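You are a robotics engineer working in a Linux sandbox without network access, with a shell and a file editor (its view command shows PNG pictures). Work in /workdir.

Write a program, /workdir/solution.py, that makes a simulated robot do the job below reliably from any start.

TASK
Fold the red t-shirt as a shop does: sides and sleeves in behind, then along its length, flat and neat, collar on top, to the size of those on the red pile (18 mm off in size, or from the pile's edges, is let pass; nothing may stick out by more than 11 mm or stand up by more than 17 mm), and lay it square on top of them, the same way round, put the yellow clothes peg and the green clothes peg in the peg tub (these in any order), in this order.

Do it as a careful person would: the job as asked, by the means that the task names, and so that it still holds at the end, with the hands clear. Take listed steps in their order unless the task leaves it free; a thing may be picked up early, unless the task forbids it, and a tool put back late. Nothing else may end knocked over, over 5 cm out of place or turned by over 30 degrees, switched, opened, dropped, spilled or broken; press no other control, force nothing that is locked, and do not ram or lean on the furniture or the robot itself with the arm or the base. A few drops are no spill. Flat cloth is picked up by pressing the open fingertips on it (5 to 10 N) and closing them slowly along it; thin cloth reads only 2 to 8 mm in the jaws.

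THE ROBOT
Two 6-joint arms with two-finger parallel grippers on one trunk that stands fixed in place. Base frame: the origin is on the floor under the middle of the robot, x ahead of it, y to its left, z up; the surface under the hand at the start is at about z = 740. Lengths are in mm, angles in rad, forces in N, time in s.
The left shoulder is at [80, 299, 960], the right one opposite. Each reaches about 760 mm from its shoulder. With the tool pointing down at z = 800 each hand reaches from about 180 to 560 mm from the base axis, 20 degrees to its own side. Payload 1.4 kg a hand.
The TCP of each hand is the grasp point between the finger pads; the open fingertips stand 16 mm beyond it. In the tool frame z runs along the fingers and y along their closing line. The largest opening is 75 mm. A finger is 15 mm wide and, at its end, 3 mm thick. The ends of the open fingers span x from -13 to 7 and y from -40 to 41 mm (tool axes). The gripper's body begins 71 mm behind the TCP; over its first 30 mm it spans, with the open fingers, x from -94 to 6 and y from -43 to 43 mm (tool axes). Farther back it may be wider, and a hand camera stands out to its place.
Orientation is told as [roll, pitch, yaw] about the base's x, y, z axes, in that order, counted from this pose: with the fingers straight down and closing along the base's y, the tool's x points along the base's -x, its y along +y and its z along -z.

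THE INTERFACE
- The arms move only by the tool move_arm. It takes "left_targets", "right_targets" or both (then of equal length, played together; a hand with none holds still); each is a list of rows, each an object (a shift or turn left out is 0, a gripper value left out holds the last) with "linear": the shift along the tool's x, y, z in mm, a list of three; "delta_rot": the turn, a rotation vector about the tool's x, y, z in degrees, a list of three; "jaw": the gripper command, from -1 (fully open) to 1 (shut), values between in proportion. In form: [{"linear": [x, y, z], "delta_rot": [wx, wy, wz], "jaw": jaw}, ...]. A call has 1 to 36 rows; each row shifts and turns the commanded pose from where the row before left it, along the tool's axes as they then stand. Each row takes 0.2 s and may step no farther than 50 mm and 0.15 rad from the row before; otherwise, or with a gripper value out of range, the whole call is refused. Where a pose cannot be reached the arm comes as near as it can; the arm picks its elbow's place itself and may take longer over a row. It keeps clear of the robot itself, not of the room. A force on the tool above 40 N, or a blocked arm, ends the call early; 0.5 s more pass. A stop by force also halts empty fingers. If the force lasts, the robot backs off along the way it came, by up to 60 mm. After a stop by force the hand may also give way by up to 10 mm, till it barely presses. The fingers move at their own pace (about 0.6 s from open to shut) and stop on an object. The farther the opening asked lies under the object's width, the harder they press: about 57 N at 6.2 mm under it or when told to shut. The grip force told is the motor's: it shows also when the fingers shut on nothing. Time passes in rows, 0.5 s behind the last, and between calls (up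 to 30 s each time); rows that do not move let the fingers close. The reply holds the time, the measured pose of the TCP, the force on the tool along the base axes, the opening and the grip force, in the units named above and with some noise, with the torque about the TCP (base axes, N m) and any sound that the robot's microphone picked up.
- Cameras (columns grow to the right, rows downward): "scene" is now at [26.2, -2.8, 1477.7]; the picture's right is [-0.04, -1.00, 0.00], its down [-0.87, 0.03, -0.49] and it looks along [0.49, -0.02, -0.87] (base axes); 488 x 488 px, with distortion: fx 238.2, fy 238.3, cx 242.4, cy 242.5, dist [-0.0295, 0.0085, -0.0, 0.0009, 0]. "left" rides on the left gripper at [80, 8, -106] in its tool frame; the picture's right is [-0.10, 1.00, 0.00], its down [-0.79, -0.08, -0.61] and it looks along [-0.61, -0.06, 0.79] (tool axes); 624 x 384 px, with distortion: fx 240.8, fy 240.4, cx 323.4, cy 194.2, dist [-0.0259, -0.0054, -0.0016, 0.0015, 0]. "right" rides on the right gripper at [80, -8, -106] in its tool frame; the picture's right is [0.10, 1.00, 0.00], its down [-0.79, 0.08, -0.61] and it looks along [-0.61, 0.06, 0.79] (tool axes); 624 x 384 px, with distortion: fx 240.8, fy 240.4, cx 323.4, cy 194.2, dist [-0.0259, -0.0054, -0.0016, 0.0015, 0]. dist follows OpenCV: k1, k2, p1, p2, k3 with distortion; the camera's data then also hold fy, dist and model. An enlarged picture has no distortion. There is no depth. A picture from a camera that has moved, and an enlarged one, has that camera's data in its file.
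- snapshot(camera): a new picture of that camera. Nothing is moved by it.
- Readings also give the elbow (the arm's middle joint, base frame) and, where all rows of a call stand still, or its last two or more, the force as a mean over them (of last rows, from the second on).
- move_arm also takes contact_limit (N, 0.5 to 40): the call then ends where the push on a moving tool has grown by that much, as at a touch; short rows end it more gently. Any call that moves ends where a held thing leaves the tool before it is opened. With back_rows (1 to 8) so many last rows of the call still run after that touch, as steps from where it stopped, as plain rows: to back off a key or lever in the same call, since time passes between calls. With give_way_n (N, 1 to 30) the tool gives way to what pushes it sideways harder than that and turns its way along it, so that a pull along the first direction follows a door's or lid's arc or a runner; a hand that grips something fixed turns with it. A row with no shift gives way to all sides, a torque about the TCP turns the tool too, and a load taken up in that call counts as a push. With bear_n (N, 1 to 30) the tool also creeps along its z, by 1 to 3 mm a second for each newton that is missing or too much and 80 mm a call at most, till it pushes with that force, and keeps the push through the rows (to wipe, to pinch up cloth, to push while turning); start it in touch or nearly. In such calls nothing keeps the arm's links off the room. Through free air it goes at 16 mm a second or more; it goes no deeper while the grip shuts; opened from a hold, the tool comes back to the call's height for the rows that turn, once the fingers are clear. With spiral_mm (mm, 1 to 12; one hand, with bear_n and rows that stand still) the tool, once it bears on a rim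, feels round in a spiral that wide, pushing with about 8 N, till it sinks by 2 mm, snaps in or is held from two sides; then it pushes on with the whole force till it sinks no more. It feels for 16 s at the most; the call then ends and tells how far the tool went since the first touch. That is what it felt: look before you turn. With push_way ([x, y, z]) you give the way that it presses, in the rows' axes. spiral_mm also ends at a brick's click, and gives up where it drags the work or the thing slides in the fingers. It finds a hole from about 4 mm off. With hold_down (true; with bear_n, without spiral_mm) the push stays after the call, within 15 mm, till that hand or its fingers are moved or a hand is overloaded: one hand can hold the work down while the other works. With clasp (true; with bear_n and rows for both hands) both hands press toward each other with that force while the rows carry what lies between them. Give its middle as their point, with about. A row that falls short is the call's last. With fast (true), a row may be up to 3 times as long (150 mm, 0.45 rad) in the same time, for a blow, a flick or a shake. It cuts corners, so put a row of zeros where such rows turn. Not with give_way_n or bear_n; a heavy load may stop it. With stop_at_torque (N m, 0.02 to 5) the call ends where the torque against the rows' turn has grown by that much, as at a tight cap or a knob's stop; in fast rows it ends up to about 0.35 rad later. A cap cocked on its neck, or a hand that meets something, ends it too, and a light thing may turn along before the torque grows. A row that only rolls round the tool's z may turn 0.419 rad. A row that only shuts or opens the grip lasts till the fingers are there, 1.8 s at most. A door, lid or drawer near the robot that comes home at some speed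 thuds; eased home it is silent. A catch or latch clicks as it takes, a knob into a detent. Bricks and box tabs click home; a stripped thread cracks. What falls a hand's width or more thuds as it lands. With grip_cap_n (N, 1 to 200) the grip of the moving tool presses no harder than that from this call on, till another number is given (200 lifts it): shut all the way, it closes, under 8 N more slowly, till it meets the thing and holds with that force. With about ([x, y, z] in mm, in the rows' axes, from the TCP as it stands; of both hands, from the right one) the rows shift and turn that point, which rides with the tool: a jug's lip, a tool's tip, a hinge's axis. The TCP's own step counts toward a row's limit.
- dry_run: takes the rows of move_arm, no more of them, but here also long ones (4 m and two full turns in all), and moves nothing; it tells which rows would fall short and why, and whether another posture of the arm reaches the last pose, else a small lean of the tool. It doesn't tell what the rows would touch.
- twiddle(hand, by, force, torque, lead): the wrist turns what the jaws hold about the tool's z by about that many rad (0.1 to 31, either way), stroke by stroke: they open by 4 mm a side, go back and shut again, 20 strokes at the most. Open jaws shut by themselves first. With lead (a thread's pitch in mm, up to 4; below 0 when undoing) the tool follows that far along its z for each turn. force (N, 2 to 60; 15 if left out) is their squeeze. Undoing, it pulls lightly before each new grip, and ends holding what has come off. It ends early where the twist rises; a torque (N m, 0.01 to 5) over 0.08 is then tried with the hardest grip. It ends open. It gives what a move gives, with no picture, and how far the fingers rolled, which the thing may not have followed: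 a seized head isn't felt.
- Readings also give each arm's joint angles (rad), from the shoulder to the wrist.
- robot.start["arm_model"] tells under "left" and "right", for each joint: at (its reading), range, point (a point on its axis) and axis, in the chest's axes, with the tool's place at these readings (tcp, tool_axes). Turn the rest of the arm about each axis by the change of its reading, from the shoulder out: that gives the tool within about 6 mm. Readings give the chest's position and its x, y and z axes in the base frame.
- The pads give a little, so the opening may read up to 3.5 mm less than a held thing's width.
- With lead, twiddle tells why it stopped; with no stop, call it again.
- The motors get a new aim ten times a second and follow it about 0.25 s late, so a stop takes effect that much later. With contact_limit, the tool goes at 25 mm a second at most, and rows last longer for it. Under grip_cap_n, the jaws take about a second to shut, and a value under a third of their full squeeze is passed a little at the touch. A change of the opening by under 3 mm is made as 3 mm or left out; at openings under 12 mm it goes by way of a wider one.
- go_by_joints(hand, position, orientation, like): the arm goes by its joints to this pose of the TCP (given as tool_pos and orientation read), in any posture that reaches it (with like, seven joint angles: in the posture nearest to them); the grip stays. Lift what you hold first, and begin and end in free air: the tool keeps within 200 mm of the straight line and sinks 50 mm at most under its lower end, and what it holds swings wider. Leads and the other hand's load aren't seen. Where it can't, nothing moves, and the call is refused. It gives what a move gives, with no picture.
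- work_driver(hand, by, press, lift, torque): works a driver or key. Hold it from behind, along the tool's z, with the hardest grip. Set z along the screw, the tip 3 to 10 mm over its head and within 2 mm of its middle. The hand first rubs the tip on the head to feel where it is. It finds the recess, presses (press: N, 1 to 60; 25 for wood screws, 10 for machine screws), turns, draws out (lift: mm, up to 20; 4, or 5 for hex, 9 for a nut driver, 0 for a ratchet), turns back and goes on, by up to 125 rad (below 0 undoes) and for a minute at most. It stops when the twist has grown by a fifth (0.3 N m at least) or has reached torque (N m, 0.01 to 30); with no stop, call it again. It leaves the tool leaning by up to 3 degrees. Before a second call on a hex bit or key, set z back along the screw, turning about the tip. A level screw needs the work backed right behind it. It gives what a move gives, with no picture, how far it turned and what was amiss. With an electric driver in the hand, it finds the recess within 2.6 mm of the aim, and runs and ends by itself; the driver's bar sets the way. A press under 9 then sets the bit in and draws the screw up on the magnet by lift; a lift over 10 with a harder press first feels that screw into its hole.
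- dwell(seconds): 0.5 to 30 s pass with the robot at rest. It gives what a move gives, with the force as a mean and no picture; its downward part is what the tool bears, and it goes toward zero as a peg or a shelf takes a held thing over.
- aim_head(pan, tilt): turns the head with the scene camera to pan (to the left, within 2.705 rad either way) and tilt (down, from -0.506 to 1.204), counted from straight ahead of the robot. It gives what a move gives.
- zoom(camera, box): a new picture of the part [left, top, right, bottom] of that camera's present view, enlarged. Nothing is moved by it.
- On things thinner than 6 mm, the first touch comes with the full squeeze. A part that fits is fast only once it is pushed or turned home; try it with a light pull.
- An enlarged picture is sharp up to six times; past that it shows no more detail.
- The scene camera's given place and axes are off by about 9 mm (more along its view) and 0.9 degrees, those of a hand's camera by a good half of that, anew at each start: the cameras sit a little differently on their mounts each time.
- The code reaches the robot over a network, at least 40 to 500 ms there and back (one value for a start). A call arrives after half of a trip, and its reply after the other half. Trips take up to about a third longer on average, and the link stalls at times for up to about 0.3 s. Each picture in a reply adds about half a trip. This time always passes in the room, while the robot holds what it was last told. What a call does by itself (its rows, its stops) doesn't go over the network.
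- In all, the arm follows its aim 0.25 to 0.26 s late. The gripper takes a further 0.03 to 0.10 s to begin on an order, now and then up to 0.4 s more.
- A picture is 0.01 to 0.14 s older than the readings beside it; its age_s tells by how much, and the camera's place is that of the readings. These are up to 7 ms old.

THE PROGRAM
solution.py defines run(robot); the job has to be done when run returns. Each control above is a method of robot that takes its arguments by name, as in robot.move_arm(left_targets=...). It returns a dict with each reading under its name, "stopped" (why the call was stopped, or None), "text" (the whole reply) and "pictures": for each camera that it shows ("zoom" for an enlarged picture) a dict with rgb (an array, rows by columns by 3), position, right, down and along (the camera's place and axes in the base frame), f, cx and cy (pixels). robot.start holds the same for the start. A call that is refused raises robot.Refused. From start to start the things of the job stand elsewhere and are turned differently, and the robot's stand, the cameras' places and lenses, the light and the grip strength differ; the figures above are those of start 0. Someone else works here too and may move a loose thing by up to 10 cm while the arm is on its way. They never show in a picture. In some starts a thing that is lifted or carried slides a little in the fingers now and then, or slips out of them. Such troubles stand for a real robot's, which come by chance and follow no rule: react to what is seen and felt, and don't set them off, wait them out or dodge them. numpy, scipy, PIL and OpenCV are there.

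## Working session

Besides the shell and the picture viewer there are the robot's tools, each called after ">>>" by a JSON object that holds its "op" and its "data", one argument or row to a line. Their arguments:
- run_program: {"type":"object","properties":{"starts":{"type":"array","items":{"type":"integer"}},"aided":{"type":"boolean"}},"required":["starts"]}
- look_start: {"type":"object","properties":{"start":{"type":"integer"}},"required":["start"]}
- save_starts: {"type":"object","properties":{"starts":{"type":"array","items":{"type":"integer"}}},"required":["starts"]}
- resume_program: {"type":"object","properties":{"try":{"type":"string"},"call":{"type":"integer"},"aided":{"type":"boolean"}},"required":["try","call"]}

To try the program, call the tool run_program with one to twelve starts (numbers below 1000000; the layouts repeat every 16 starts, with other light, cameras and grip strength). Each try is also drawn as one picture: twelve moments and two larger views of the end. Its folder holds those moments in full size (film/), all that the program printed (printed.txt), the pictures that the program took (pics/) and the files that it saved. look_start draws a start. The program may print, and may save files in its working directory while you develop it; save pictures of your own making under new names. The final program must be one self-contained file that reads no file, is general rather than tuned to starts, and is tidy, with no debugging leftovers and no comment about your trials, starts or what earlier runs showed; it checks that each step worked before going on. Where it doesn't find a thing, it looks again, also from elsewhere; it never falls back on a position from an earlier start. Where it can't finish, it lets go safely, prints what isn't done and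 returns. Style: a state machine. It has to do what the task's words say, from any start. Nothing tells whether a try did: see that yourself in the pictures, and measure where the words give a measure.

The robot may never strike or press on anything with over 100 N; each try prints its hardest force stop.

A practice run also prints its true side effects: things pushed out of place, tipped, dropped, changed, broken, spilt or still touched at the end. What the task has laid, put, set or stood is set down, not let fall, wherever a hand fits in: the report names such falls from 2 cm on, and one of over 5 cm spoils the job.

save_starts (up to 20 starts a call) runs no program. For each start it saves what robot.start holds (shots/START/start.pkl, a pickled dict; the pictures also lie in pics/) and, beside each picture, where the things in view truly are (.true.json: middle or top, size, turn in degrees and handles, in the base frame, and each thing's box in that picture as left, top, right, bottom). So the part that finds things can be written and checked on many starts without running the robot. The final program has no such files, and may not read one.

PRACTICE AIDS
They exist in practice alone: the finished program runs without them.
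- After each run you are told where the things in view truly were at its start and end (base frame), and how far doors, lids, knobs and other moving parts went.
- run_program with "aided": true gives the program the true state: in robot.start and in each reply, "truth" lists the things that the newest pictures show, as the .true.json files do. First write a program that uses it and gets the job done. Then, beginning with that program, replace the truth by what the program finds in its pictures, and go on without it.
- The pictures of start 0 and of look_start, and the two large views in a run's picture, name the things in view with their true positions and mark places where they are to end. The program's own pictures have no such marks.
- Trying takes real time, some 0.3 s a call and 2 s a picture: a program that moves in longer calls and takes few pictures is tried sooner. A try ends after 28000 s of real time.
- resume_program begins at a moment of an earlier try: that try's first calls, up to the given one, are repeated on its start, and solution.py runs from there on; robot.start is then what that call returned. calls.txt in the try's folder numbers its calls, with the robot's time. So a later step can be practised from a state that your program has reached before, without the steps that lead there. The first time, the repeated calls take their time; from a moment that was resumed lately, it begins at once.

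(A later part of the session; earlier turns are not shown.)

```bash
cd /workdir && cat dev/p1_core.py
```

```text
"""Folds the red t-shirt, lays it on the pile, then puts the two clothes pegs in the tub."""
from itertools import islice, product

import cv2
import numpy as np
from scipy.optimize import least_squares
from scipy.spatial import cKDTree
from scipy.spatial.transform import Rotation

# Lengths are in mm, angles in rad, forces in N.
TABLE = 740.0
CLOTH = TABLE + 2.5
SIDES, SIGNS = ("left", "right"), (1, -1)
UP = np.array([0.0, 0.0, 1.0])


class Trouble(Exception):
    """A step did not work."""


class Barred(Trouble):
    """A move was not begun, since an arm could not have made it."""


# ---------------------------------------------------------------- geometry

def unit(v):
    v = np.asarray(v, float)
    return v / np.linalg.norm(v)


def heading(angle):
    return np.array([np.cos(angle), np.sin(angle)])


def bearing(v):
    return float(np.arctan2(v[1], v[0]))


def wrap(angle):
    return (angle + np.pi) % (2 * np.pi) - np.pi


def at(xy, z):
    return np.array([xy[0], xy[1], z], float)


def skew(a):
    return np.array([[0, -a[2], a[1]], [a[2], 0, -a[0]], [-a[1], a[0], 0]], float)


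def turn(vector):
    return cv2.Rodrigues(np.asarray(vector, float))[0]


def turn_vector(matrix):
    return Rotation.from_matrix(matrix).as_rotvec()


def dot(a, b):
    return (a * b).sum(axis=-1)


def cross(a, b):
    return a[..., [1, 2, 0]] * b[..., [2, 0, 1]] - a[..., [2, 0, 1]] * b[..., [1, 2, 0]]


def attitude(yaw, pitch=0.0, lean=0.0):
    """Tool axes: the hand camera faces `yaw`; the fingers are tipped that way by `pitch`, and to its left by `lean`."""
    return turn([0, 0, yaw]) @ turn([lean, 0, 0]) @ turn([0, -pitch, 0]) @ np.diag([-1.0, 1.0, -1.0])


def blend(a, b, t):
    """The pose at fraction t of the way from pose a to pose b."""
    return a[0] + t * (b[0] - a[0]), a[1] @ turn(t * turn_vector(a[1].T @ b[1]))


def stride(a, b):
    return np.linalg.norm(b[0] - a[0]), np.linalg.norm(turn_vector(a[1].T @ b[1]))


class Frame:
    """A place and a direction on the table; u runs along the direction and v to its left."""

    def __init__(self, origin, angle):
        self.origin, self.angle = np.array(origin[:2], float), float(angle)
        self.axes = np.array([heading(angle), heading(angle + np.pi / 2)])

    def world(self, uv):
        return np.asarray(uv, float) @ self.axes + self.origin

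    def local(self, xy):
        return (np.asarray(xy, float)[..., :2] - self.origin) @ self.axes.T


# ---------------------------------------------------------------- arms

JOINTS = [0, 1, 3, 4, 5, 6]
FRICTION = np.radians([0.4, 0.3, 0.92, 0.95, 0.78, 0.74])
SHOULDER_FRICTION = np.radians([0, 0.12, 0, 0, 0, 0])
STIFFNESS = np.array([80.0, 80.0, 80.0, 10.0, 10.0, 10.0])
FLEX = np.array([0.06, 0.15, 0.55])
TIP = np.array([0.0, 0.0, 16.0])
OPEN = 75.0
PLATE = np.array([169.0, 841.0])
HAND_PARTS = np.array([[80, 0, -106, 23], [6, 62, -75, 8], [6, -62, -75, 8], [-94, 62, -75, 8], [-94, -62, -75, 8]])
HAND_BULK = np.array([[-44, 0, -150, 43], [-44, 0, -120, 24], [0, 0, -110, 14], [40, 0, -108, 14], [80, 0, -106, 16],
                      [-16, 0, -45, 15], [-5, 0, 0, 15]] + [[x, y, -85, 15] for x in (-75, -44, -13) for y in (-42, 0, 42)])
SHOULDER_OUT, UPPER_ARM, FOREARM, FOREARM_BENT, WRIST, HAND, HAND_BENT = 20.0, 264.0, 252.3, 0.2404, 74.0, 182.4, 44.0


class Arm:
    """One arm: its joints as read and as commanded, and how its true pose differs from the readings."""

    def __init__(self, side, start):
        model = start["arm_model"][side]
        chest = np.array(start["chest position"])
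        self.side = side
        self.zero = np.array(model["at"])[JOINTS]
        self.points = np.array(model["point"])[JOINTS] + chest
        self.axes = np.array([unit(model["axis"][j]) for j in JOINTS])
        self.skews = [(skew(a), skew(a) @ skew(a)) for a in self.axes]
        self.limits = np.array(model["range"])[JOINTS] + [0.07, -0.07]
        self.limits[2, 0] = FOREARM_BENT + 0.3
        self.tcp = np.array(model["tcp"]) + chest
        self.tool = Rotation.from_matrix(np.array(model["tool_axes"]).T).as_matrix()
        self.base = self.points[0, :2]
        self.offset, self.flex = np.zeros(6), FLEX.copy()
        picture = start["pictures"][side]
        self.eye = self.tool.T @ (picture["position"] - self.tcp)
        self.eye_axes = self.tool.T @ camera_axes(picture)
        self.read(start)
        self.rest()

    def read(self, reply):
        self.joints = np.array(reply[self.side + "_joint angles"])[JOINTS]
        self.width = reply[self.side + "_width"]
        self.force = np.array(reply[self.side + "_wrist_force"])

    def rest(self):
        """Takes the arm's present readings for what it was last told."""
        self.aim, self.command = self.joints, self.chain(self.joints)[:2]

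    def chain(self, q):
        """TCP, tool axes, joint points and joint axes of the rigid arm."""
        spin, shift = np.eye(3), np.zeros(3)
        points, axes = np.empty((6, 3)), np.empty((6, 3))
        for j, angle in enumerate(q - self.zero):
            points[j], axes[j] = spin @ self.points[j] + shift, spin @ self.axes[j]
            spin = spin @ (np.eye(3) + np.sin(angle) * self.skews[j][0] + (1 - np.cos(angle)) * self.skews[j][1])
            shift = points[j] - spin @ self.points[j]
        return spin @ self.tcp + shift, spin @ self.tool, points, axes

    def unchain(self, point, tools):
        """Elbow-up joint angles of the rigid arm that put the fingertips at a point, for each of some attitudes."""
        x, z, sign = tools[..., 0], tools[..., 2], self.axes[0, 2]
        wrist = point - HAND_BENT * x - HAND * z - at(self.base, self.points[1, 2])
        facing = np.arctan2(wrist[:, 1], wrist[:, 0])
        out = np.c_[np.cos(facing), np.sin(facing), np.zeros(len(x))]
        tilt = np.arctan2(dot(z, out), -z[:, 2])
        level = -np.cos(tilt)[:, None] * out - np.sin(tilt)[:, None] * UP
        far, high = dot(wrist, out) - SHOULDER_OUT - WRIST * np.sin(tilt), wrist[:, 2] + WRIST * np.cos(tilt)
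        elbow = np.arccos(np.clip((far ** 2 + high ** 2 - UPPER_ARM ** 2 - FOREARM ** 2)
                                  / (2 * UPPER_ARM * FOREARM), -1, 1))
        shoulder = np.arctan2(far, high) - np.arctan2(FOREARM * np.sin(elbow), UPPER_ARM + FOREARM * np.cos(elbow))
        return np.c_[sign * facing, shoulder, elbow + FOREARM_BENT, np.pi - tilt - shoulder - elbow - FOREARM_BENT,
                     np.pi / 2 - sign * np.arcsin(dot(z, cross(UP, out))),
                     sign * np.arctan2(dot(x, cross(z, level)), dot(x, level))]

    def weight(self, q):
        """Torque of the arm's own weight about the shoulder, elbow and wrist, in N m."""
        tcp, tool, points, axes = self.chain(q)
        centres = np.array([(points[1] + points[2]) / 2, (points[2] + points[3]) / 2, points[3], points[4],
                            tcp + tool @ [-35, 0, -100]])
        masses = np.array([1.2, 1.0, 0.45, 0.4, 0.8]) * 9.81e-3
        return np.array([masses[j - 1:] @ cross(centres[j - 1:] - points[j], -UP) @ axes[j] for j in (1, 2, 3)])

    def bend(self, q):
        """True joint angles less the read ones."""
        return self.offset + np.radians(np.r_[0, self.flex * self.weight(q), 0, 0])

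    def friction(self, q):
        """How far a turning joint trails its command."""
        return FRICTION + SHOULDER_FRICTION * abs(self.weight(q)[0])

    def give(self, q, force):
        """How far the soft joints must be commanded beyond q for the fingertips to press with a force."""
        tcp, tool, points, axes = self.chain(q)
        return cross(axes, tcp + tool @ TIP - points) @ force / 1000 / STIFFNESS

    def clears_plate(self, q):
        """Whether the hand's camera and body, commanded to q, stay off the robot's base plate."""
        tcp, tool = self.chain(q)[:2]
        gaps = (tcp + HAND_PARTS[:, :3] @ tool.T)[:, [0, 2]] - PLATE
        return bool((gaps.max(axis=1) > HAND_PARTS[:, 3]).all())

    def bulk(self, q):
        """Balls (centre and radius) that fill the arm and its hand."""
        tcp, tool, points, _ = self.chain(q)
        links = np.vstack([np.linspace(points[j], points[j + 1], count) for j, count in ((1, 9), (2, 9), (3, 3))])
        return np.vstack([np.c_[links, np.full(len(links), 46)], np.c_[tcp + HAND_BULK[:, :3] @ tool.T, HAND_BULK[:, 3]]])

    def pose(self, q=None):
        """True pose of the point between the fingertips, at the present joint readings unless others are given."""
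        q = self.joints if q is None else q
        tcp, tool = self.chain(q + self.bend(q))[:2]
        return tcp + tool @ TIP, tool

    def goal(self):
        return self.pose(self.aim)

    def outward(self, point):
        return bearing(point[:2] - self.base)

    def solve(self, pose, yield_by=0.0):
        """Joint readings that bring the fingertips to a pose, or None.

        The hand tips outward or inward as far as reaching the point needs, by yield_by at most.
        """
        point, tool = pose
        axis = at(heading(self.outward(point) - np.pi / 2), 0)
        tips = np.outer(np.arange(0, yield_by + 0.01, 0.015), [1, -1]).ravel()[1:]
        angles = self.unchain(point, Rotation.from_rotvec(tips[:, None] * axis).as_matrix() @ tool)
        chosen = angles[0]
        for _ in range(2):
            readings = angles - self.bend(chosen)
            good = ((readings > self.limits[:, 0]) & (readings < self.limits[:, 1])).all(axis=1)
            good &= angles[:, 2] > self.limits[2, 0]
            if not good.any():
                return None
            chosen = readings[np.argmax(good)]
        return chosen

    def reach(self, pose, yield_by=0.0):
        q = self.solve(pose, yield_by)
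        if q is None:
            raise Barred(f"the {self.side} hand cannot reach {np.round(pose[0])}")
        return q


def clearance(balls, others):
    return float((np.linalg.norm(balls[:, None, :3] - others[:, :3], axis=2) - balls[:, 3:] - others[:, 3]).min())


class Body:
    """Moves the arms along true poses, making up for the joints' friction."""

    def __init__(self, robot):
        self.robot = robot
        self.arms = {side: Arm(side, robot.start) for side in SIDES}

    def take(self, reply):
        for arm in self.arms.values():
            arm.read(reply)
        return reply

    def wait(self, seconds):
        return self.take(self.robot.dwell(seconds=seconds))

    def allows(self, goals):
        """Whether the hands can be at poses together without meeting each other or the robot."""
        targets = {}
        for side, goal in goals.items():
            arm = self.arms[side]
            q = arm.solve(goal)
            if q is None:
                return False
            targets[side + "_targets"] = [step_row(arm.command, arm.chain(q)[:2])]
        return "fall short" not in self.robot.dry_run(**targets)["text"]

    def send(self, tracks, widths=None, **options):
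        """Commands joint tracks of equal length as rows, with an opening for each row if given."""
        poses = {s: [self.arms[s].command] + [self.arms[s].chain(q)[:2] for q in tracks[s]] for s in tracks}
        rows, reached = {s: [] for s in tracks}, {s: [] for s in tracks}
        for i in range(len(next(iter(tracks.values())))):
            strides = [stride(poses[s][i], poses[s][i + 1]) for s in tracks]
            parts = int(max(max(length / 49, angle / 0.147) for length, angle in strides)) + 1
            for s in tracks:
                before = poses[s][i]
                for k in range(1, parts + 1):
                    after = blend(poses[s][i], poses[s][i + 1], k / parts)
                    row = step_row(before, after)
                    if widths and s in widths:
                        row["jaw"] = jaw(widths[s][i])
                    rows[s].append(row)
                    reached[s].append(after)
                    before = after
        total = len(next(iter(rows.values())))
        for first in range(0, total, 36):
            targets = {s + "_targets": rows[s][first:first + 36] for s in tracks}
            verdict = self.robot.dry_run(**targets)["text"]
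            if "fall short" in verdict:
                if not first:
                    raise Barred(verdict)
                for s in tracks:
                    self.arms[s].aim = self.arms[s].joints
                raise Trouble(verdict)
            reply = self.take(self.robot.move_arm(**targets, **options))
            for s in tracks:
                self.arms[s].command = reached[s][min(first + 36, total) - 1]
            if reply["stopped"] or "out of reach" in reply["text"]:
                for s in tracks:
                    self.arms[s].rest()
                raise Trouble(reply["stopped"] or "a hand could not go all the way")
        return reply

    def run(self, tracks, widths=None, settle=True, **options):
        """Runs joint tracks, each joint commanded ahead by its friction for as long as it turns."""
        commands = {}
        for side, track in tracks.items():
            arm = self.arms[side]
            steps = np.diff([arm.joints] + list(track), axis=0)
            commands[side] = [q + arm.friction(q) * np.clip(step / 0.003, -1, 1) for q, step in zip(track, steps)]
            commands[side] += [commands[side][-1], track[-1]] if settle else [track[-1]]
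        reply = self.send(commands, {s: list(w) + [w[-1]] * 2 for s, w in (widths or {}).items()}, **options)
        for side, track in tracks.items():
            self.arms[side].aim = track[-1]
        return reply

    def follow(self, paths, widths=None, yield_by=1.8, **options):
        """Takes the fingertips through poses, one a row. Where a pose is out of reach, the attitude gives."""
        tracks = {s: [self.arms[s].reach(pose, yield_by) for pose in paths[s]] for s in paths}
        return self.run(tracks, widths, **options)

    def glide(self, goals, step=25.0, widths=None, **options):
        """Straight lines to poses."""
        starts = {side: self.arms[side].goal() for side in goals}
        strides = [stride(starts[side], goals[side]) for side in goals]
        count = int(max(max(length / step, angle / 0.09) for length, angle in strides)) + 1
        paths = {s: [blend(starts[s], goals[s], (i + 1) / count) for i in range(count)] for s in goals}
        return self.follow(paths, {s: [w] * count for s, w in (widths or {}).items()}, **options)

    def travel(self, goals, widths=None, **options):
        """Goes through free air by the joints, arching where the hand would dip on the way."""
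        ends, count = {}, 1
        for side, goal in goals.items():
            arm = self.arms[side]
            ends[side] = arm.reach(goal, 1.0)
            length, angle = stride(arm.goal(), goal)
            count = max(count, int(max(length / 38, angle / 0.11, np.abs(ends[side] - arm.aim).max() / 0.12)) + 1)
        tracks = {}
        for side, goal in goals.items():
            arm, tracks[side] = self.arms[side], []
            floor = min(arm.goal()[0][2], goal[0][2])
< truncated lines 345-407 >
...ixels[..., 0], pixels[..., 1], cv2.INTER_LINEAR)


def channels(rgb, blur=0.7):
    return cv2.split(cv2.GaussianBlur(rgb.astype(np.float32), (0, 0), blur))


def is_red(rgb):
    r, g, b = channels(rgb)
    return (g < 0.62 * r) & (b < 0.62 * r) & (b > 0.45 * g) & (r > 45)


def red_edges(rgb):
    """Pixels, to a fraction, where red meets something lighter."""
    r, g, _ = channels(rgb)
    level = g - 0.65 * r
    dark = cv2.dilate((r < 70).astype(np.uint8), np.ones((3, 3))) > 0
    found = []
    for down, right in ((1, 0), (0, 1)):
        a, b = level[:level.shape[0] - down, :level.shape[1] - right], level[down:, right:]
        rows, cols = np.nonzero((a * b < 0) & (np.abs(a - b) > 5) & ~dark[:a.shape[0], :a.shape[1]])
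        t = a[rows, cols] / (a[rows, cols] - b[rows, cols])
        found.append(np.c_[cols + t * right, rows + t * down])
    return np.vstack(found)


# ---------------------------------------------------------------- the shirt's pattern and calibration on it

# u runs from the hem to the collar, v from the middle to one side.
HALF_SHIRT = np.array([[0, 182], [295, 182], [281, 220], [379, 281], [388, 274.5], [429, 206], [457, 152],
                       [487, 73], [499, 57], [488, 35]], float)
SHIRT = np.vstack([HALF_SHIRT, [[483.5, 0]], HALF_SHIRT[::-1] * [1, -1]])
PRINT = np.array([[291, -42.5], [291, 42.5], [377, 42.5], [377, -42.5]])
FINGER_ENDS = np.array([[3.2, -38.6, 16.0], [3.2, 38.6, 16.0]])


class Outline:
    """Closed lines on the table, as close points with their normals."""

    def __init__(self, polygons, keep=None):
        points, normals = [], []
        for polygon in polygons:
            for a, b in zip(polygon, np.roll(polygon, -1, axis=0)):
                count = int(np.linalg.norm(b - a) / 1.5) + 1
                points.append(a + (b - a) * (np.arange(count)[:, None] + 0.5) / count)
                normals.append(np.tile(unit(b - a)[::-1] * [1, -1], (count, 1)))
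        self.points, self.normals = np.vstack(points), np.vstack(normals)
        if keep:
            kept = keep(*self.points.T)
            self.points, self.normals = self.points[kept], self.normals[kept]
        self.tree = cKDTree(self.points)


def register(view, outline, pivot, spread, scales, start=None):
    """The shift and the turn about a pivot that make a camera see the cloth's edges on an outline.

    Returns them (mm, degrees), the number of edge pixels that fit, and the information matrix.
    """
    pixels = red_edges(view.rgb)
    x = np.zeros(6) if start is None else np.array(start, float)
    if len(pixels) < 30:
        return x, 0, np.zeros((6, 6))
    sights = view.sights(pixels) @ view.axes.T
    prior = np.diag(np.repeat(spread, 3) ** -2.0)
    for scale in scales:
        spin = turn(np.radians(x[3:]))
        place, rays = pivot + spin @ (view.place - pivot) + x[:3], sights @ spin.T
        rays = rays[rays[:, 2] < -0.15]
        spots = place + rays * ((CLOTH - place[2]) / rays[:, 2])[:, None]
        gap, nearest = outline.tree.query(spots[:, :2])
        normals = outline.normals[nearest]
        planes = np.c_[normals, -(normals * rays[:, :2]).sum(axis=1) / rays[:, 2]]
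        per_mm = view.focus[0] * rays[:, 2] / (CLOTH - place[2]) / np.linalg.norm(planes, axis=1)
        errors = ((spots[:, :2] - outline.points[nearest]) * normals).sum(axis=1) * per_mm
        slopes = np.c_[planes, np.radians(cross(spots - pivot - x[:3], planes))] * per_mm[:, None]
        weights = (gap * per_mm < 5 * scale) / (scale ** 2 + errors ** 2) / 12
        information = (slopes.T * weights) @ slopes
        x = x - np.linalg.solve(information + prior, (slopes.T * weights) @ errors + prior @ x)
    return x, int((gap * per_mm < 1.5).sum()), information


COARSE = [25, 20, 16, 12, 10, 8, 6, 5, 4, 3, 2, 2, 1.5, 1, 1, 0.8, 0.8]


def finger_pixels(pictures, expected):
    """Where the two open fingertips show in a hand camera: the tops of what stays dark in all its pictures."""
    light = np.percentile([p["rgb"].max(axis=2) for p in pictures], 75, axis=0).astype(np.float32)
    found = []
    for u, v in np.round(expected).astype(int):
        patch = cv2.resize(light[v - 30:v + 45, u - 30:u + 30], None, fx=4, fy=4, interpolation=cv2.INTER_LINEAR)
        dark = patch < (np.percentile(patch, 4) + np.median(patch[:60])) / 2
        count, labels, stats, _ = cv2.connectedComponentsWithStats(dark.astype(np.uint8))
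        if count < 2:
            return expected
        rows, cols = np.nonzero(labels == 1 + np.argmax(stats[1:, cv2.CC_STAT_AREA]))
        top = rows < rows.min() + 8
        found.append([u - 30 + (cols[top].mean() - 1.5) / 4, v - 30 + (rows.min() - 2) / 4])
    return np.array(found)


class Eyes:
    """The cameras, and the calibration that puts them and the two arms in one frame."""

    def __init__(self, body):
        self.body, self.robot = body, body.robot
        self.shift, self.spin = np.zeros(3), np.eye(3)
        self.whole = None

    def scene_view(self, picture):
        axes = camera_axes(picture)
        return View(picture, picture["position"] + axes @ self.shift, axes @ self.spin)

    def aim(self, pan, tilt):
        self.body.take(self.robot.aim_head(pan=pan, tilt=tilt))
        return self.scene()

    def scene(self):
        self.whole = self.scene_view(self.robot.snapshot(camera="scene")["pictures"]["scene"])
        return self.whole

    def close_up(self, points, margin=30.0):
        """An enlarged scene picture of the part of the table that holds some points."""
        corners = [at(p + np.array(d) * margin, z) for p in np.asarray(points, float)[:, :2]
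                   for d in ((1, 1), (1, -1), (-1, 1), (-1, -1)) for z in (TABLE, TABLE + 50)]
        pixels = self.whole.project(corners)
        size = np.array(self.whole.rgb.shape[1::-1]) - 1
        half = min(max(np.ptp(pixels, axis=0).max() / 2, 42), size.min() / 2)
        middle = np.clip((pixels.min(axis=0) + pixels.max(axis=0)) / 2, half, size - half)
        box = [int(v) for v in np.r_[middle - half, middle + half]]
        return self.scene_view(self.robot.zoom(camera="scene", box=box)["pictures"]["zoom"])

    def hand_picture(self, side):
        return self.robot.snapshot(camera=side)["pictures"][side]

    def hand_view(self, side, picture=None, joints=None):
        arm = self.body.arms[side]
        tip, tool = arm.pose(joints)
        picture = self.hand_picture(side) if picture is None else picture
        return View(picture, tip + tool @ (arm.eye - TIP), tool @ arm.eye_axes)

    def fit_scene(self, view, shirt):
        """Corrects the scene camera so that it sees the flat shirt at a given place."""
        outline = Outline([shirt.world(SHIRT), shirt.world(PRINT)])
        x, fitting, _ = register(view, outline, view.place, (10.0, 1.0), COARSE)
        given = view.axes @ self.spin.T
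        self.shift = self.shift + given.T @ x[:3]
        view.place, view.axes = view.place + x[:3], turn(np.radians(x[3:])) @ view.axes
        self.spin = given.T @ view.axes
        return fitting

    def fit_mount(self, side, pictures):
        """Places a hand camera by where it sees its own open fingertips."""
        arm = self.body.arms[side]
        view = View(pictures[0], arm.eye, arm.eye_axes)
        rays = view.sights(finger_pixels(pictures, view.project(FINGER_ENDS))) @ arm.eye_axes.T
        depths = np.linalg.lstsq(np.c_[-rays[0], rays[1]], FINGER_ENDS[1] - FINGER_ENDS[0], rcond=None)[0]
        eye = FINGER_ENDS.mean(axis=0) - (rays * depths[:, None]).mean(axis=0)
        if np.linalg.norm(eye - arm.eye) < 32:
            arm.eye = eye

    def fit_arms(self, shots, shirt):
        """Fits the joints' errors and the shirt's place to hand pictures of the flat shirt.

        shots holds (side, joint readings, picture). Returns the shirt's place and each picture's misfit in mm.
        """
        arms, seen = self.body.arms, shirt
        mounts = {side: (arm.eye.copy(), arm.eye_axes.copy()) for side, arm in arms.items()}
        spread = np.r_[[1.0, 1.5, 1.5, 2.5, 2.5, 2.5], [0.06, 0.2, 0.5], [0.6] * 3]
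        spread = np.r_[spread, spread, 15.0, 15.0, 1.0]
        x, scatter = np.zeros(27), np.diag([1.8] * 3 + [0.3] * 3) ** 2
        for wide in (True, False, False):
            outline, equations = Outline([shirt.world(SHIRT), shirt.world(PRINT)]), []
            for side, joints, picture in shots:
                arm, view = arms[side], self.hand_view(side, picture, joints)
                tip, tool = arm.pose(joints)
                starts = [np.zeros(6)] + ([np.r_[0, 0, 0, 4 * d] for d in np.vstack([np.eye(3), -np.eye(3)])] * wide)
                fits = [register(view, outline, tip, (15.0, 4.0), COARSE[0 if wide else 4:], s) for s in starts]
                change, fitting, information = max(fits, key=lambda fit: fit[1])
                _, _, points, axes = arm.chain(joints + arm.bend(joints))
                by_joint = np.c_[np.radians(cross(axes, tip - points)), axes].T
                slopes, first = np.zeros((6, 27)), 12 * SIDES.index(side)
                slopes[:, first:first + 12] = np.c_[by_joint, by_joint[:, 1:4] * arm.weight(joints),
                                                    np.vstack([np.zeros((3, 3)), tool])]
                slopes[:2, 24:26] = -np.eye(2)
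                slopes[:, 26] = -np.r_[np.radians(cross(UP, tip - at(shirt.origin, 0))), UP]
                noise = np.linalg.inv(information + 1e-4 * np.eye(6)) + scatter * (1 if fitting > 150 else 100)
                equations.append((np.linalg.inv(np.linalg.cholesky(noise)), slopes, change + slopes @ x))
            trust = np.ones(len(equations))
            for _ in range(8):
                rows = np.vstack([t * w @ s for t, (w, s, _) in zip(trust, equations)] + [np.diag(1 / spread)])
                sides = np.concatenate([t * w @ c for t, (w, _, c) in zip(trust, equations)] + [np.zeros(27)])
                x = np.linalg.lstsq(rows, sides, rcond=None)[0]
                trust = np.array([(1 + np.sum((w @ (s @ x - c)) ** 2) / 12) ** -0.5 for w, s, c in equations])
            for side, values in zip(SIDES, x[:24].reshape(2, 12)):
                arm, spin = arms[side], turn(np.radians(values[9:]))
                arm.offset, arm.flex = np.radians(values[:6]), FLEX + values[6:9]
                arm.eye, arm.eye_axes = TIP + spin @ (mounts[side][0] - TIP), spin @ mounts[side][1]
            shirt = Frame(seen.origin + x[24:26], seen.angle + np.radians(x[26]))
        return shirt, np.array([np.linalg.norm((s @ x - c)[:3]) for _, s, c in equations])


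def survey_poses(arm, shirt, corner, far_corner, count):
    """Varied poses over a part of the table from which the hand's camera sees much of the shirt's outline."""
    chance = np.random.default_rng(7)
    marks = Outline([shirt.world(SHIRT), shirt.world(PRINT)]).points[::12]
    marks = np.c_[marks, np.full(len(marks), CLOTH)]
    poses = []
    for k in range(count):
        share = np.array([k * 0.618 % 1, (k + 0.5) / count])
        point = at(corner + share * np.subtract(far_corner, corner), TABLE + (280 if k % 4 == 2 else 100))
        options = []
        for _ in range(6):
            yaw = arm.outward(point) + chance.uniform(-1.3, 1.3)
            q = arm.solve((point, attitude(yaw, *chance.uniform(-0.2, 0.2, 2))), 0.75)
            if q is not None:
                tool = arm.pose(q)[1]
                local = (marks - point - tool @ (arm.eye - TIP)) @ tool @ arm.eye_axes
                flat = local[:, :2] / np.maximum(local[:, 2:], 1)
                seen = flat[(np.abs(flat[:, 0]) < 1.2) & (flat[:, 1] > -0.72) & (flat[:, 1] < -0.05)]
                if len(seen) > 8:
                    options.append((np.linalg.det(np.cov(seen.T)) * len(seen), (point, tool)))
        if options:
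            poses.append(max(options, key=lambda option: option[0])[1])
    return sorted(poses, key=lambda pose: bearing(-pose[1][:2, 0]))


def fit_pattern(view, outline, guess, reach=80, turns=0.6):
    """The frame, near a guess, in which the cloth's edges lie on a part of its outline; and the share of that seen."""
    cell, centre = 3.0, outline.points.mean(axis=0)
    half = int(np.linalg.norm(outline.points - centre, axis=1).max() / cell) + 6
    span = np.arange(-half - int(reach / cell), half + int(reach / cell) + 1) * cell
    plan = view.plan(Frame(guess.world(centre), 0), span, span, CLOTH)
    red = is_red(plan)
    signs = (red * 1.0 - (~red & (plan[..., 0] > 90))).astype(np.float32)
    best = (-np.inf, guess)
    for angle in guess.angle + np.arange(-turns, turns + 0.01, 0.04):
        weights = np.zeros((2 * half + 1,) * 2, np.float32)
        for gap in (-12, -8, -4, 4, 8, 12):
            cells = np.round(Frame((0, 0), angle).world(outline.points - centre + gap * outline.normals) / cell)
            weights[tuple(cells.astype(int).T + half)] = np.sign(gap)
        _, score, _, (col, row) = cv2.minMaxLoc(cv2.matchTemplate(signs, weights, cv2.TM_CCORR))
        middle = guess.world(centre) + span[[row + half, col + half]]
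        best = max(best, (score / np.abs(weights).sum(), Frame(middle - Frame((0, 0), angle).world(centre), angle)),
                   key=lambda fit: fit[0])
    frame, edges = best[1], view.onto(red_edges(view.rgb), CLOTH)
    if len(edges) < 30:
        return frame, 0.0
    tree, marks, normals = cKDTree(edges), outline.points[::3], outline.normals[::3]
    for scale in (4, 3, 3, 2, 2, 2):
        gap, nearest = tree.query(frame.world(marks))
        errors = dot(frame.local(edges[nearest]) - marks, normals)
        slopes = np.c_[normals, marks[:, 0] * normals[:, 1] - marks[:, 1] * normals[:, 0]]
        weighted = slopes.T / ((1.5 * scale) ** 2 + gap ** 2) * (gap < 5 * scale)
        change = np.linalg.solve(weighted @ slopes + 1e-6 * np.eye(3), weighted @ errors)
        frame = Frame(frame.world(change[:2]), frame.angle + change[2])
    return frame, float(np.mean(gap < 5))


def find_flat_shirt(view):
    """The place of the spread shirt (origin in the middle of the hem, u toward the collar), or None."""
    cell, reach = 6.0, 60
    xs, ys = np.arange(-100, 1100, cell), np.arange(-1000, 700, cell)
    red = is_red(view.plan(Frame((0, 0), 0), xs, ys, CLOTH)).astype(np.float32)
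    best = (0.0, None)
    for angle in np.radians(np.arange(-180, 180, 4)):
        shape = np.zeros((2 * reach + 1,) * 2, np.float32)
        corners = Frame((0, 0), angle).world(SHIRT - [250, 0]) / cell + reach
        cv2.fillPoly(shape, [np.round(corners[:, ::-1]).astype(np.int32)], 1.0)
        weights = 1.5 * shape - 0.5 * cv2.dilate(shape, np.ones((9, 9)))
        _, score, _, (col, row) = cv2.minMaxLoc(cv2.matchTemplate(red, weights, cv2.TM_CCORR))
        middle = np.array([xs[row + reach], ys[col + reach]])
        best = max(best, (score / shape.sum(), Frame(middle - 250 * heading(angle), angle)), key=lambda b: b[0])
    return best[1] if best[0] > 0.7 else None
```

```bash
cd /workdir && sed -n 343,410p dev/p1_core.py; cat dev/p2_cloth.py; cat dev/devlog.py
```

```text
            arm, tracks[side] = self.arms[side], []
            floor = min(arm.goal()[0][2], goal[0][2])
            for i in range(1, count + 1):
                q = arm.aim + (ends[side] - arm.aim) * i / count
                point, tool = arm.pose(q)
                raised = arm.solve((at(point, floor), tool), 1.0) if point[2] < floor - 3 else None
                tracks[side].append(q if raised is None else raised)
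        return self.run(tracks, {s: [w] * count for s, w in (widths or {}).items()}, **options)

    def grip(self, widths, **options):
        """Sets the openings, row by row, and leaves the arms as they are."""
        return self.take(self.robot.move_arm(
            **{s + "_targets": [{"jaw": jaw(w)} for w in widths[s]] for s in widths}, **options))


def step_row(before, after):
    return {"linear": (before[1].T @ (after[0] - before[0])).tolist(),
            "delta_rot": np.degrees(turn_vector(before[1].T @ after[1])).tolist()}


def jaw(width):
    return float(np.clip(1 - 2 * width / OPEN, -1, 1))


# ---------------------------------------------------------------- cameras

def camera_axes(picture):
    return Rotation.from_matrix(np.array([picture["right"], picture["down"], picture["along"]]).T).as_matrix()


class View:
    """A picture with the true place and axes of its camera."""

    def __init__(self, picture, place, axes):
        self.rgb, self.place, self.axes = picture["rgb"], place, axes
        self.focus = np.array([picture["f"], picture.get("fy", picture["f"])], float)
        self.centre = np.array([picture["cx"], picture["cy"]], float)
        self.lens = np.array(picture.get("dist", np.zeros(5)), float)

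    def project(self, points):
        local = (np.asarray(points, float) - self.place) @ self.axes
        depth = np.maximum(local[..., 2], 1e-3)
        x, y = local[..., 0] / depth, local[..., 1] / depth
        k1, k2, p1, p2, k3 = self.lens
        r = np.minimum(x * x + y * y, 3.0)
        gain = 1 + r * (k1 + r * (k2 + r * k3))
        bent = np.stack([x * gain + 2 * p1 * x * y + p2 * (r + 2 * x * x),
                         y * gain + p1 * (r + 2 * y * y) + 2 * p2 * x * y], -1)
        return bent * self.focus + self.centre

    def sights(self, pixels):
        """Lines of sight in the camera's own axes."""
        flat = ((np.asarray(pixels, float).reshape(-1, 2) - self.centre) / self.focus)[:, None]
        flat = cv2.undistortPointsIter(flat, np.eye(3), self.lens, None, None, (3, 20, 1e-7))[:, 0]
        return np.c_[flat, np.ones(len(flat))]

    def onto(self, pixels, z):
        rays = self.sights(pixels) @ self.axes.T
        return self.place[:2] + rays[:, :2] * ((z - self.place[2]) / np.minimum(rays[:, 2], -1e-3))[:, None]

    def plan(self, frame, us, vs, z):
        """The picture as seen from above on the level z: rows are the u and columns the v of a frame."""
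        grid = frame.world(np.stack(np.meshgrid(us, vs, indexing="ij"), -1))
        pixels = self.project(np.dstack([grid, np.full(grid.shape[:2], z)])).astype(np.float32)
        return cv2.remap(self.rgb, pixels[..., 0], pixels[..., 1], cv2.INTER_LINEAR)


def channels(rgb, blur=0.7):


# ---------------------------------------------------------------- seeing the cloth

def rectangle(length, width):
    return np.array([[1, 1], [1, -1], [-1, -1], [-1, 1]]) * [length / 2, width / 2]


def cloth_outline(view, z, pile):
    """Points round the largest red patch on the level z, leaving out the pile's corners' hull."""
    cell, origin = 1.5, np.array([120.0, -900.0])
    red = is_red(view.plan(Frame(origin, 0), np.arange(0, 750, cell), np.arange(0, 1300, cell), z)).astype(np.uint8)
    if pile is not None:
        hull = (view.onto(view.project(pile), z) - origin) / cell
        cv2.fillConvexPoly(red, cv2.convexHull(np.round(hull[:, ::-1]).astype(np.int32)), 0)
    red = cv2.morphologyEx(red, cv2.MORPH_OPEN, np.ones((3, 3)))
    contours = cv2.findContours(cv2.morphologyEx(red, cv2.MORPH_CLOSE, np.ones((3, 3))), cv2.RETR_EXTERNAL,
                                cv2.CHAIN_APPROX_NONE)[0]
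    if not contours:
        raise Trouble("the shirt is not in view")
    return max(contours, key=cv2.contourArea)[:, 0, ::-1] * cell + origin


def border(points, start, end, sign):
    """The straight line v = offset + slope * u along one side of an outline, between two values of u."""
    us = np.arange(start, end, 6.0)
    near = np.abs(points[:, 0] - us[:, None]) < 3
    seen = near.any(axis=1)
    if seen.sum() < 5:
        raise Trouble("an edge of the shirt is not in view")
    us, vs = us[seen], sign * np.where(near, sign * points[:, 1], -np.inf).max(axis=1)[seen]
    weights = np.ones(len(us))
    for _ in range(10):
        slope, offset = np.polyfit(us, vs, 1, w=weights)
        weights = (1 + ((vs - offset - slope * us) / 3) ** 2) ** -0.5
    return offset, slope


def furthest(points, direction):
    return points[np.argmax(points @ direction)]


# ---------------------------------------------------------------- handling the cloth

PINCH_FORCE = 7.0


def pinch_poses(arm, spots, yaw, pitch=0.0, lean=0.0, z=CLOTH, skew=0.6):
    """Poses for a pinch that the arm's reach and the base plate allow, those nearest to a wanted one first.

    spots holds places on the table, the better ones first; each pose comes with the index of its place.
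    """
    choices = np.array(list(product(range(len(spots)), np.arange(-skew, skew + 0.01, 0.1), np.arange(-0.5, 0.88, 0.05))))
    for index, turned, tipped in choices[np.argsort(np.sum(((choices - [0, 0, pitch]) / [3, 0.3, 0.35]) ** 2, axis=1))]:
        point, tool = at(spots[int(index)], z + 7 * abs(np.sin(tipped))), attitude(yaw + turned, tipped, lean)
        q = arm.solve((point + 35 * UP, tool))
        q = q if q is None else arm.solve((point + at(6 * heading(arm.outward(point)), 0), tool))
        if q is not None:
            push = arm.give(q, -1.15 * PINCH_FORCE * UP)
            if arm.clears_plate(q + push + arm.friction(q) * np.clip(push / 0.003, -1, 1)):
                yield int(index), (point, tool)


def pinch_pose(arm, xy, yaw, pitch=0.0, lean=0.0, z=CLOTH, skew=0.6):
    for _, pose in pinch_poses(arm, [xy], yaw, pitch, lean, z, skew):
        return pose
    raise Trouble(f"the {arm.side} hand cannot reach {np.round(xy)}")


def facing(tool):
    """The yaw and the pitch of an attitude."""
    return bearing(tool[:, 1]) - np.pi / 2, float(np.arctan2(-tool[2, 0], -tool[2, 2]))


def pinch_pair(body, spots, yaw, lean, z, pitch=0.3, skew=0.3):
    """Mirrored poses for a pinch with both hands that keep the arms apart; yaw holds each hand's own."""
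    options = {}
    for (side, arm), sign in zip(body.arms.items(), SIGNS):
        options[side] = []
        for _, pose in islice(pinch_poses(arm, [spots[side]], yaw[side], pitch, -sign * lean, z, skew), 60):
            q, (turned, tipped) = arm.reach(pose, 0.2), facing(pose[1])
            cost = (wrap(turned - yaw[side]) / 0.3) ** 2 + ((tipped - pitch) / 0.45) ** 2
            options[side].append((cost, arm.bulk(q + arm.give(q, -PINCH_FORCE * UP)), pose))
    pairs = [(a[0] + b[0] + max(0, 40 - clearance(a[1], b[1])), a[2], b[2])
             for a, b in product(options["left"], options["right"])]
    if not pairs:
        raise Trouble("the hands cannot both reach the shirt")
    return dict(zip(SIDES, min(pairs, key=lambda pair: pair[0])[1:]))


def pinch(body, poses, opening, sweep=0.0, force=PINCH_FORCE):
    """Presses the open fingertips on the cloth, closes them along it and lifts a little.

    A leaning hand keeps its lower finger on the table, and shifts toward the other by sweep while they close.
    """
    def shifted(pose, width, height):
        point, tool = pose
        way = at(unit(tool[:2, 1]), 0) * np.sign(tool[2, 1])
        return point + (height + width / 2 * abs(tool[2, 1])) * UP + (1 - width / opening) * sweep * way, tool

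    body.travel({s: shifted(pose, opening, 35) for s, pose in poses.items()}, dict.fromkeys(poses, opening))
    for s, (p, t) in poses.items(): log('pinch', s, p, np.degrees(facing(t)))  # DEV
    heights = [24, 14, 7, 2] + [0] * 11
    forces = force * np.r_[0, 0, 0, 0, 0.3, 0.6, np.linspace(0.85, 1.15, 9)]
    widths = np.r_[[opening] * 6, np.linspace(opening, 0, 7), 0, 0]
    tracks = {}
    for side, pose in poses.items():
        arm = body.arms[side]
        angles = [arm.reach(shifted(pose, width, height), 0.3) for height, width in zip(heights, widths)]
        tracks[side] = [q + arm.give(q, -push * UP) for q, push in zip(angles, forces)]
    body.run(tracks, dict.fromkeys(poses, widths), settle=False)
    for s in poses: log('closed', s, body.arms[s].pose()[0] - shifted(poses[s], 0, 0)[0], body.arms[s].width, body.arms[s].force)  # DEV
    body.follow({s: [shifted(pose, 0, height) for height in (0, 8, 16)] for s, pose in poses.items()})
    if any(body.arms[s].width < 1 for s in poses):
        raise Trouble("a pinch took no cloth")


def let_go(body, sides, opening=22.0):
    """Opens the fingers and draws them back along themselves."""
    body.grip({s: [opening] for s in sides})
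    paths = {}
    for side in sides:
        point, tool = body.arms[side].goal()
        paths[side] = [(point - tool[:, 2] * back + rise * UP, tool)
                       for back, rise in ((10, 0), (22, 2), (30, 15), (30, 45), (30, 75))]
    body.follow(paths)


def fractions(count):
    return np.arange(1, count + 1) / count


# ================================================================ DEV
import pickle, time
np.set_printoptions(precision=1, suppress=True, linewidth=200)
LOGF = open('log.txt', 'a')
def log(*a):
    print(*a, file=LOGF, flush=True)
class Spy:
    def __init__(self, robot):
        self._r = robot; self.start = robot.start; self.Refused = robot.Refused; self.n = 0; self.t = robot.start.get('time_s', 0); self.seen = {}; self.piles = []; self.note(robot.start.get('truth'))
    def note(self, truth):
        for t in truth or []:
            self.seen[t['name']] = t
            if 'folded' in t['name']: self.piles.append(t)
    def __getattr__(self, name):
        f = getattr(self._r, name)
        def g(**k):
            r = f(**k); self.n += 1
            if name == 'dry_run' and 'every row' in r['text']: return r
            rows = max([len(v) for kk, v in k.items() if kk.endswith('targets')] + [0])
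            opts = {kk: v for kk, v in k.items() if not kk.endswith('targets')}
            t = r.get('time_s', self.t); self.t = t
            self.note(r.get('truth'))
            extra = [l for l in r['text'].split('\n') if not l.startswith(('left_', 'right_', 'left joints', 'right joints', 'chest', 'head', 'time_s', 'truth'))]
            st = ''
            if 'left_width' in r and name in ('move_arm', 'dwell', 'go_by_joints'):
                st = ' '.join(f"{s[0]}:w{r[s+'_width']} F{r[s+'_wrist_force']}" for s in SIDES if s + '_targets' in k or name != 'move_arm')
            log(f"  #{self.n} t={t} {name} {rows or ''} {opts or ''} {st} {r['stopped'] or ''} {' | '.join(extra)[:300] if name not in ('snapshot','zoom') else ''}")
            self.last = r
            return r
        return g
def save_pic(name, rgb):
    cv2.imwrite(name + '.jpg', rgb[:, :, ::-1], [cv2.IMWRITE_JPEG_QUALITY, 93])
def layout_of(robot):
    H = [(197,-104),(188,-188),(248,-257),(234,-245),(234,-295),(264,-282),(184,-245),(200,-200),(234,-95),(194,-100),(184,-245),(234,-245),(284,-195),(234,-245),(192,-98),(256,-90)]
    T = {t['name']: t for t in robot.start['truth']}
    C = np.array(T['red t-shirt']['own_corners'])[:2, :2].mean(0)
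    c = [i for i, h in enumerate(H) if np.linalg.norm(C - h) < 3]
    if len(c) > 1:
        g = T['green clothes peg']['centre'][0]
        c = [{342: 3, 269: 11, 379: 13, 281: 6, 301: 10}[min((342, 269, 379, 281, 301), key=lambda v: abs(v - g))]]
    return c[0]
```

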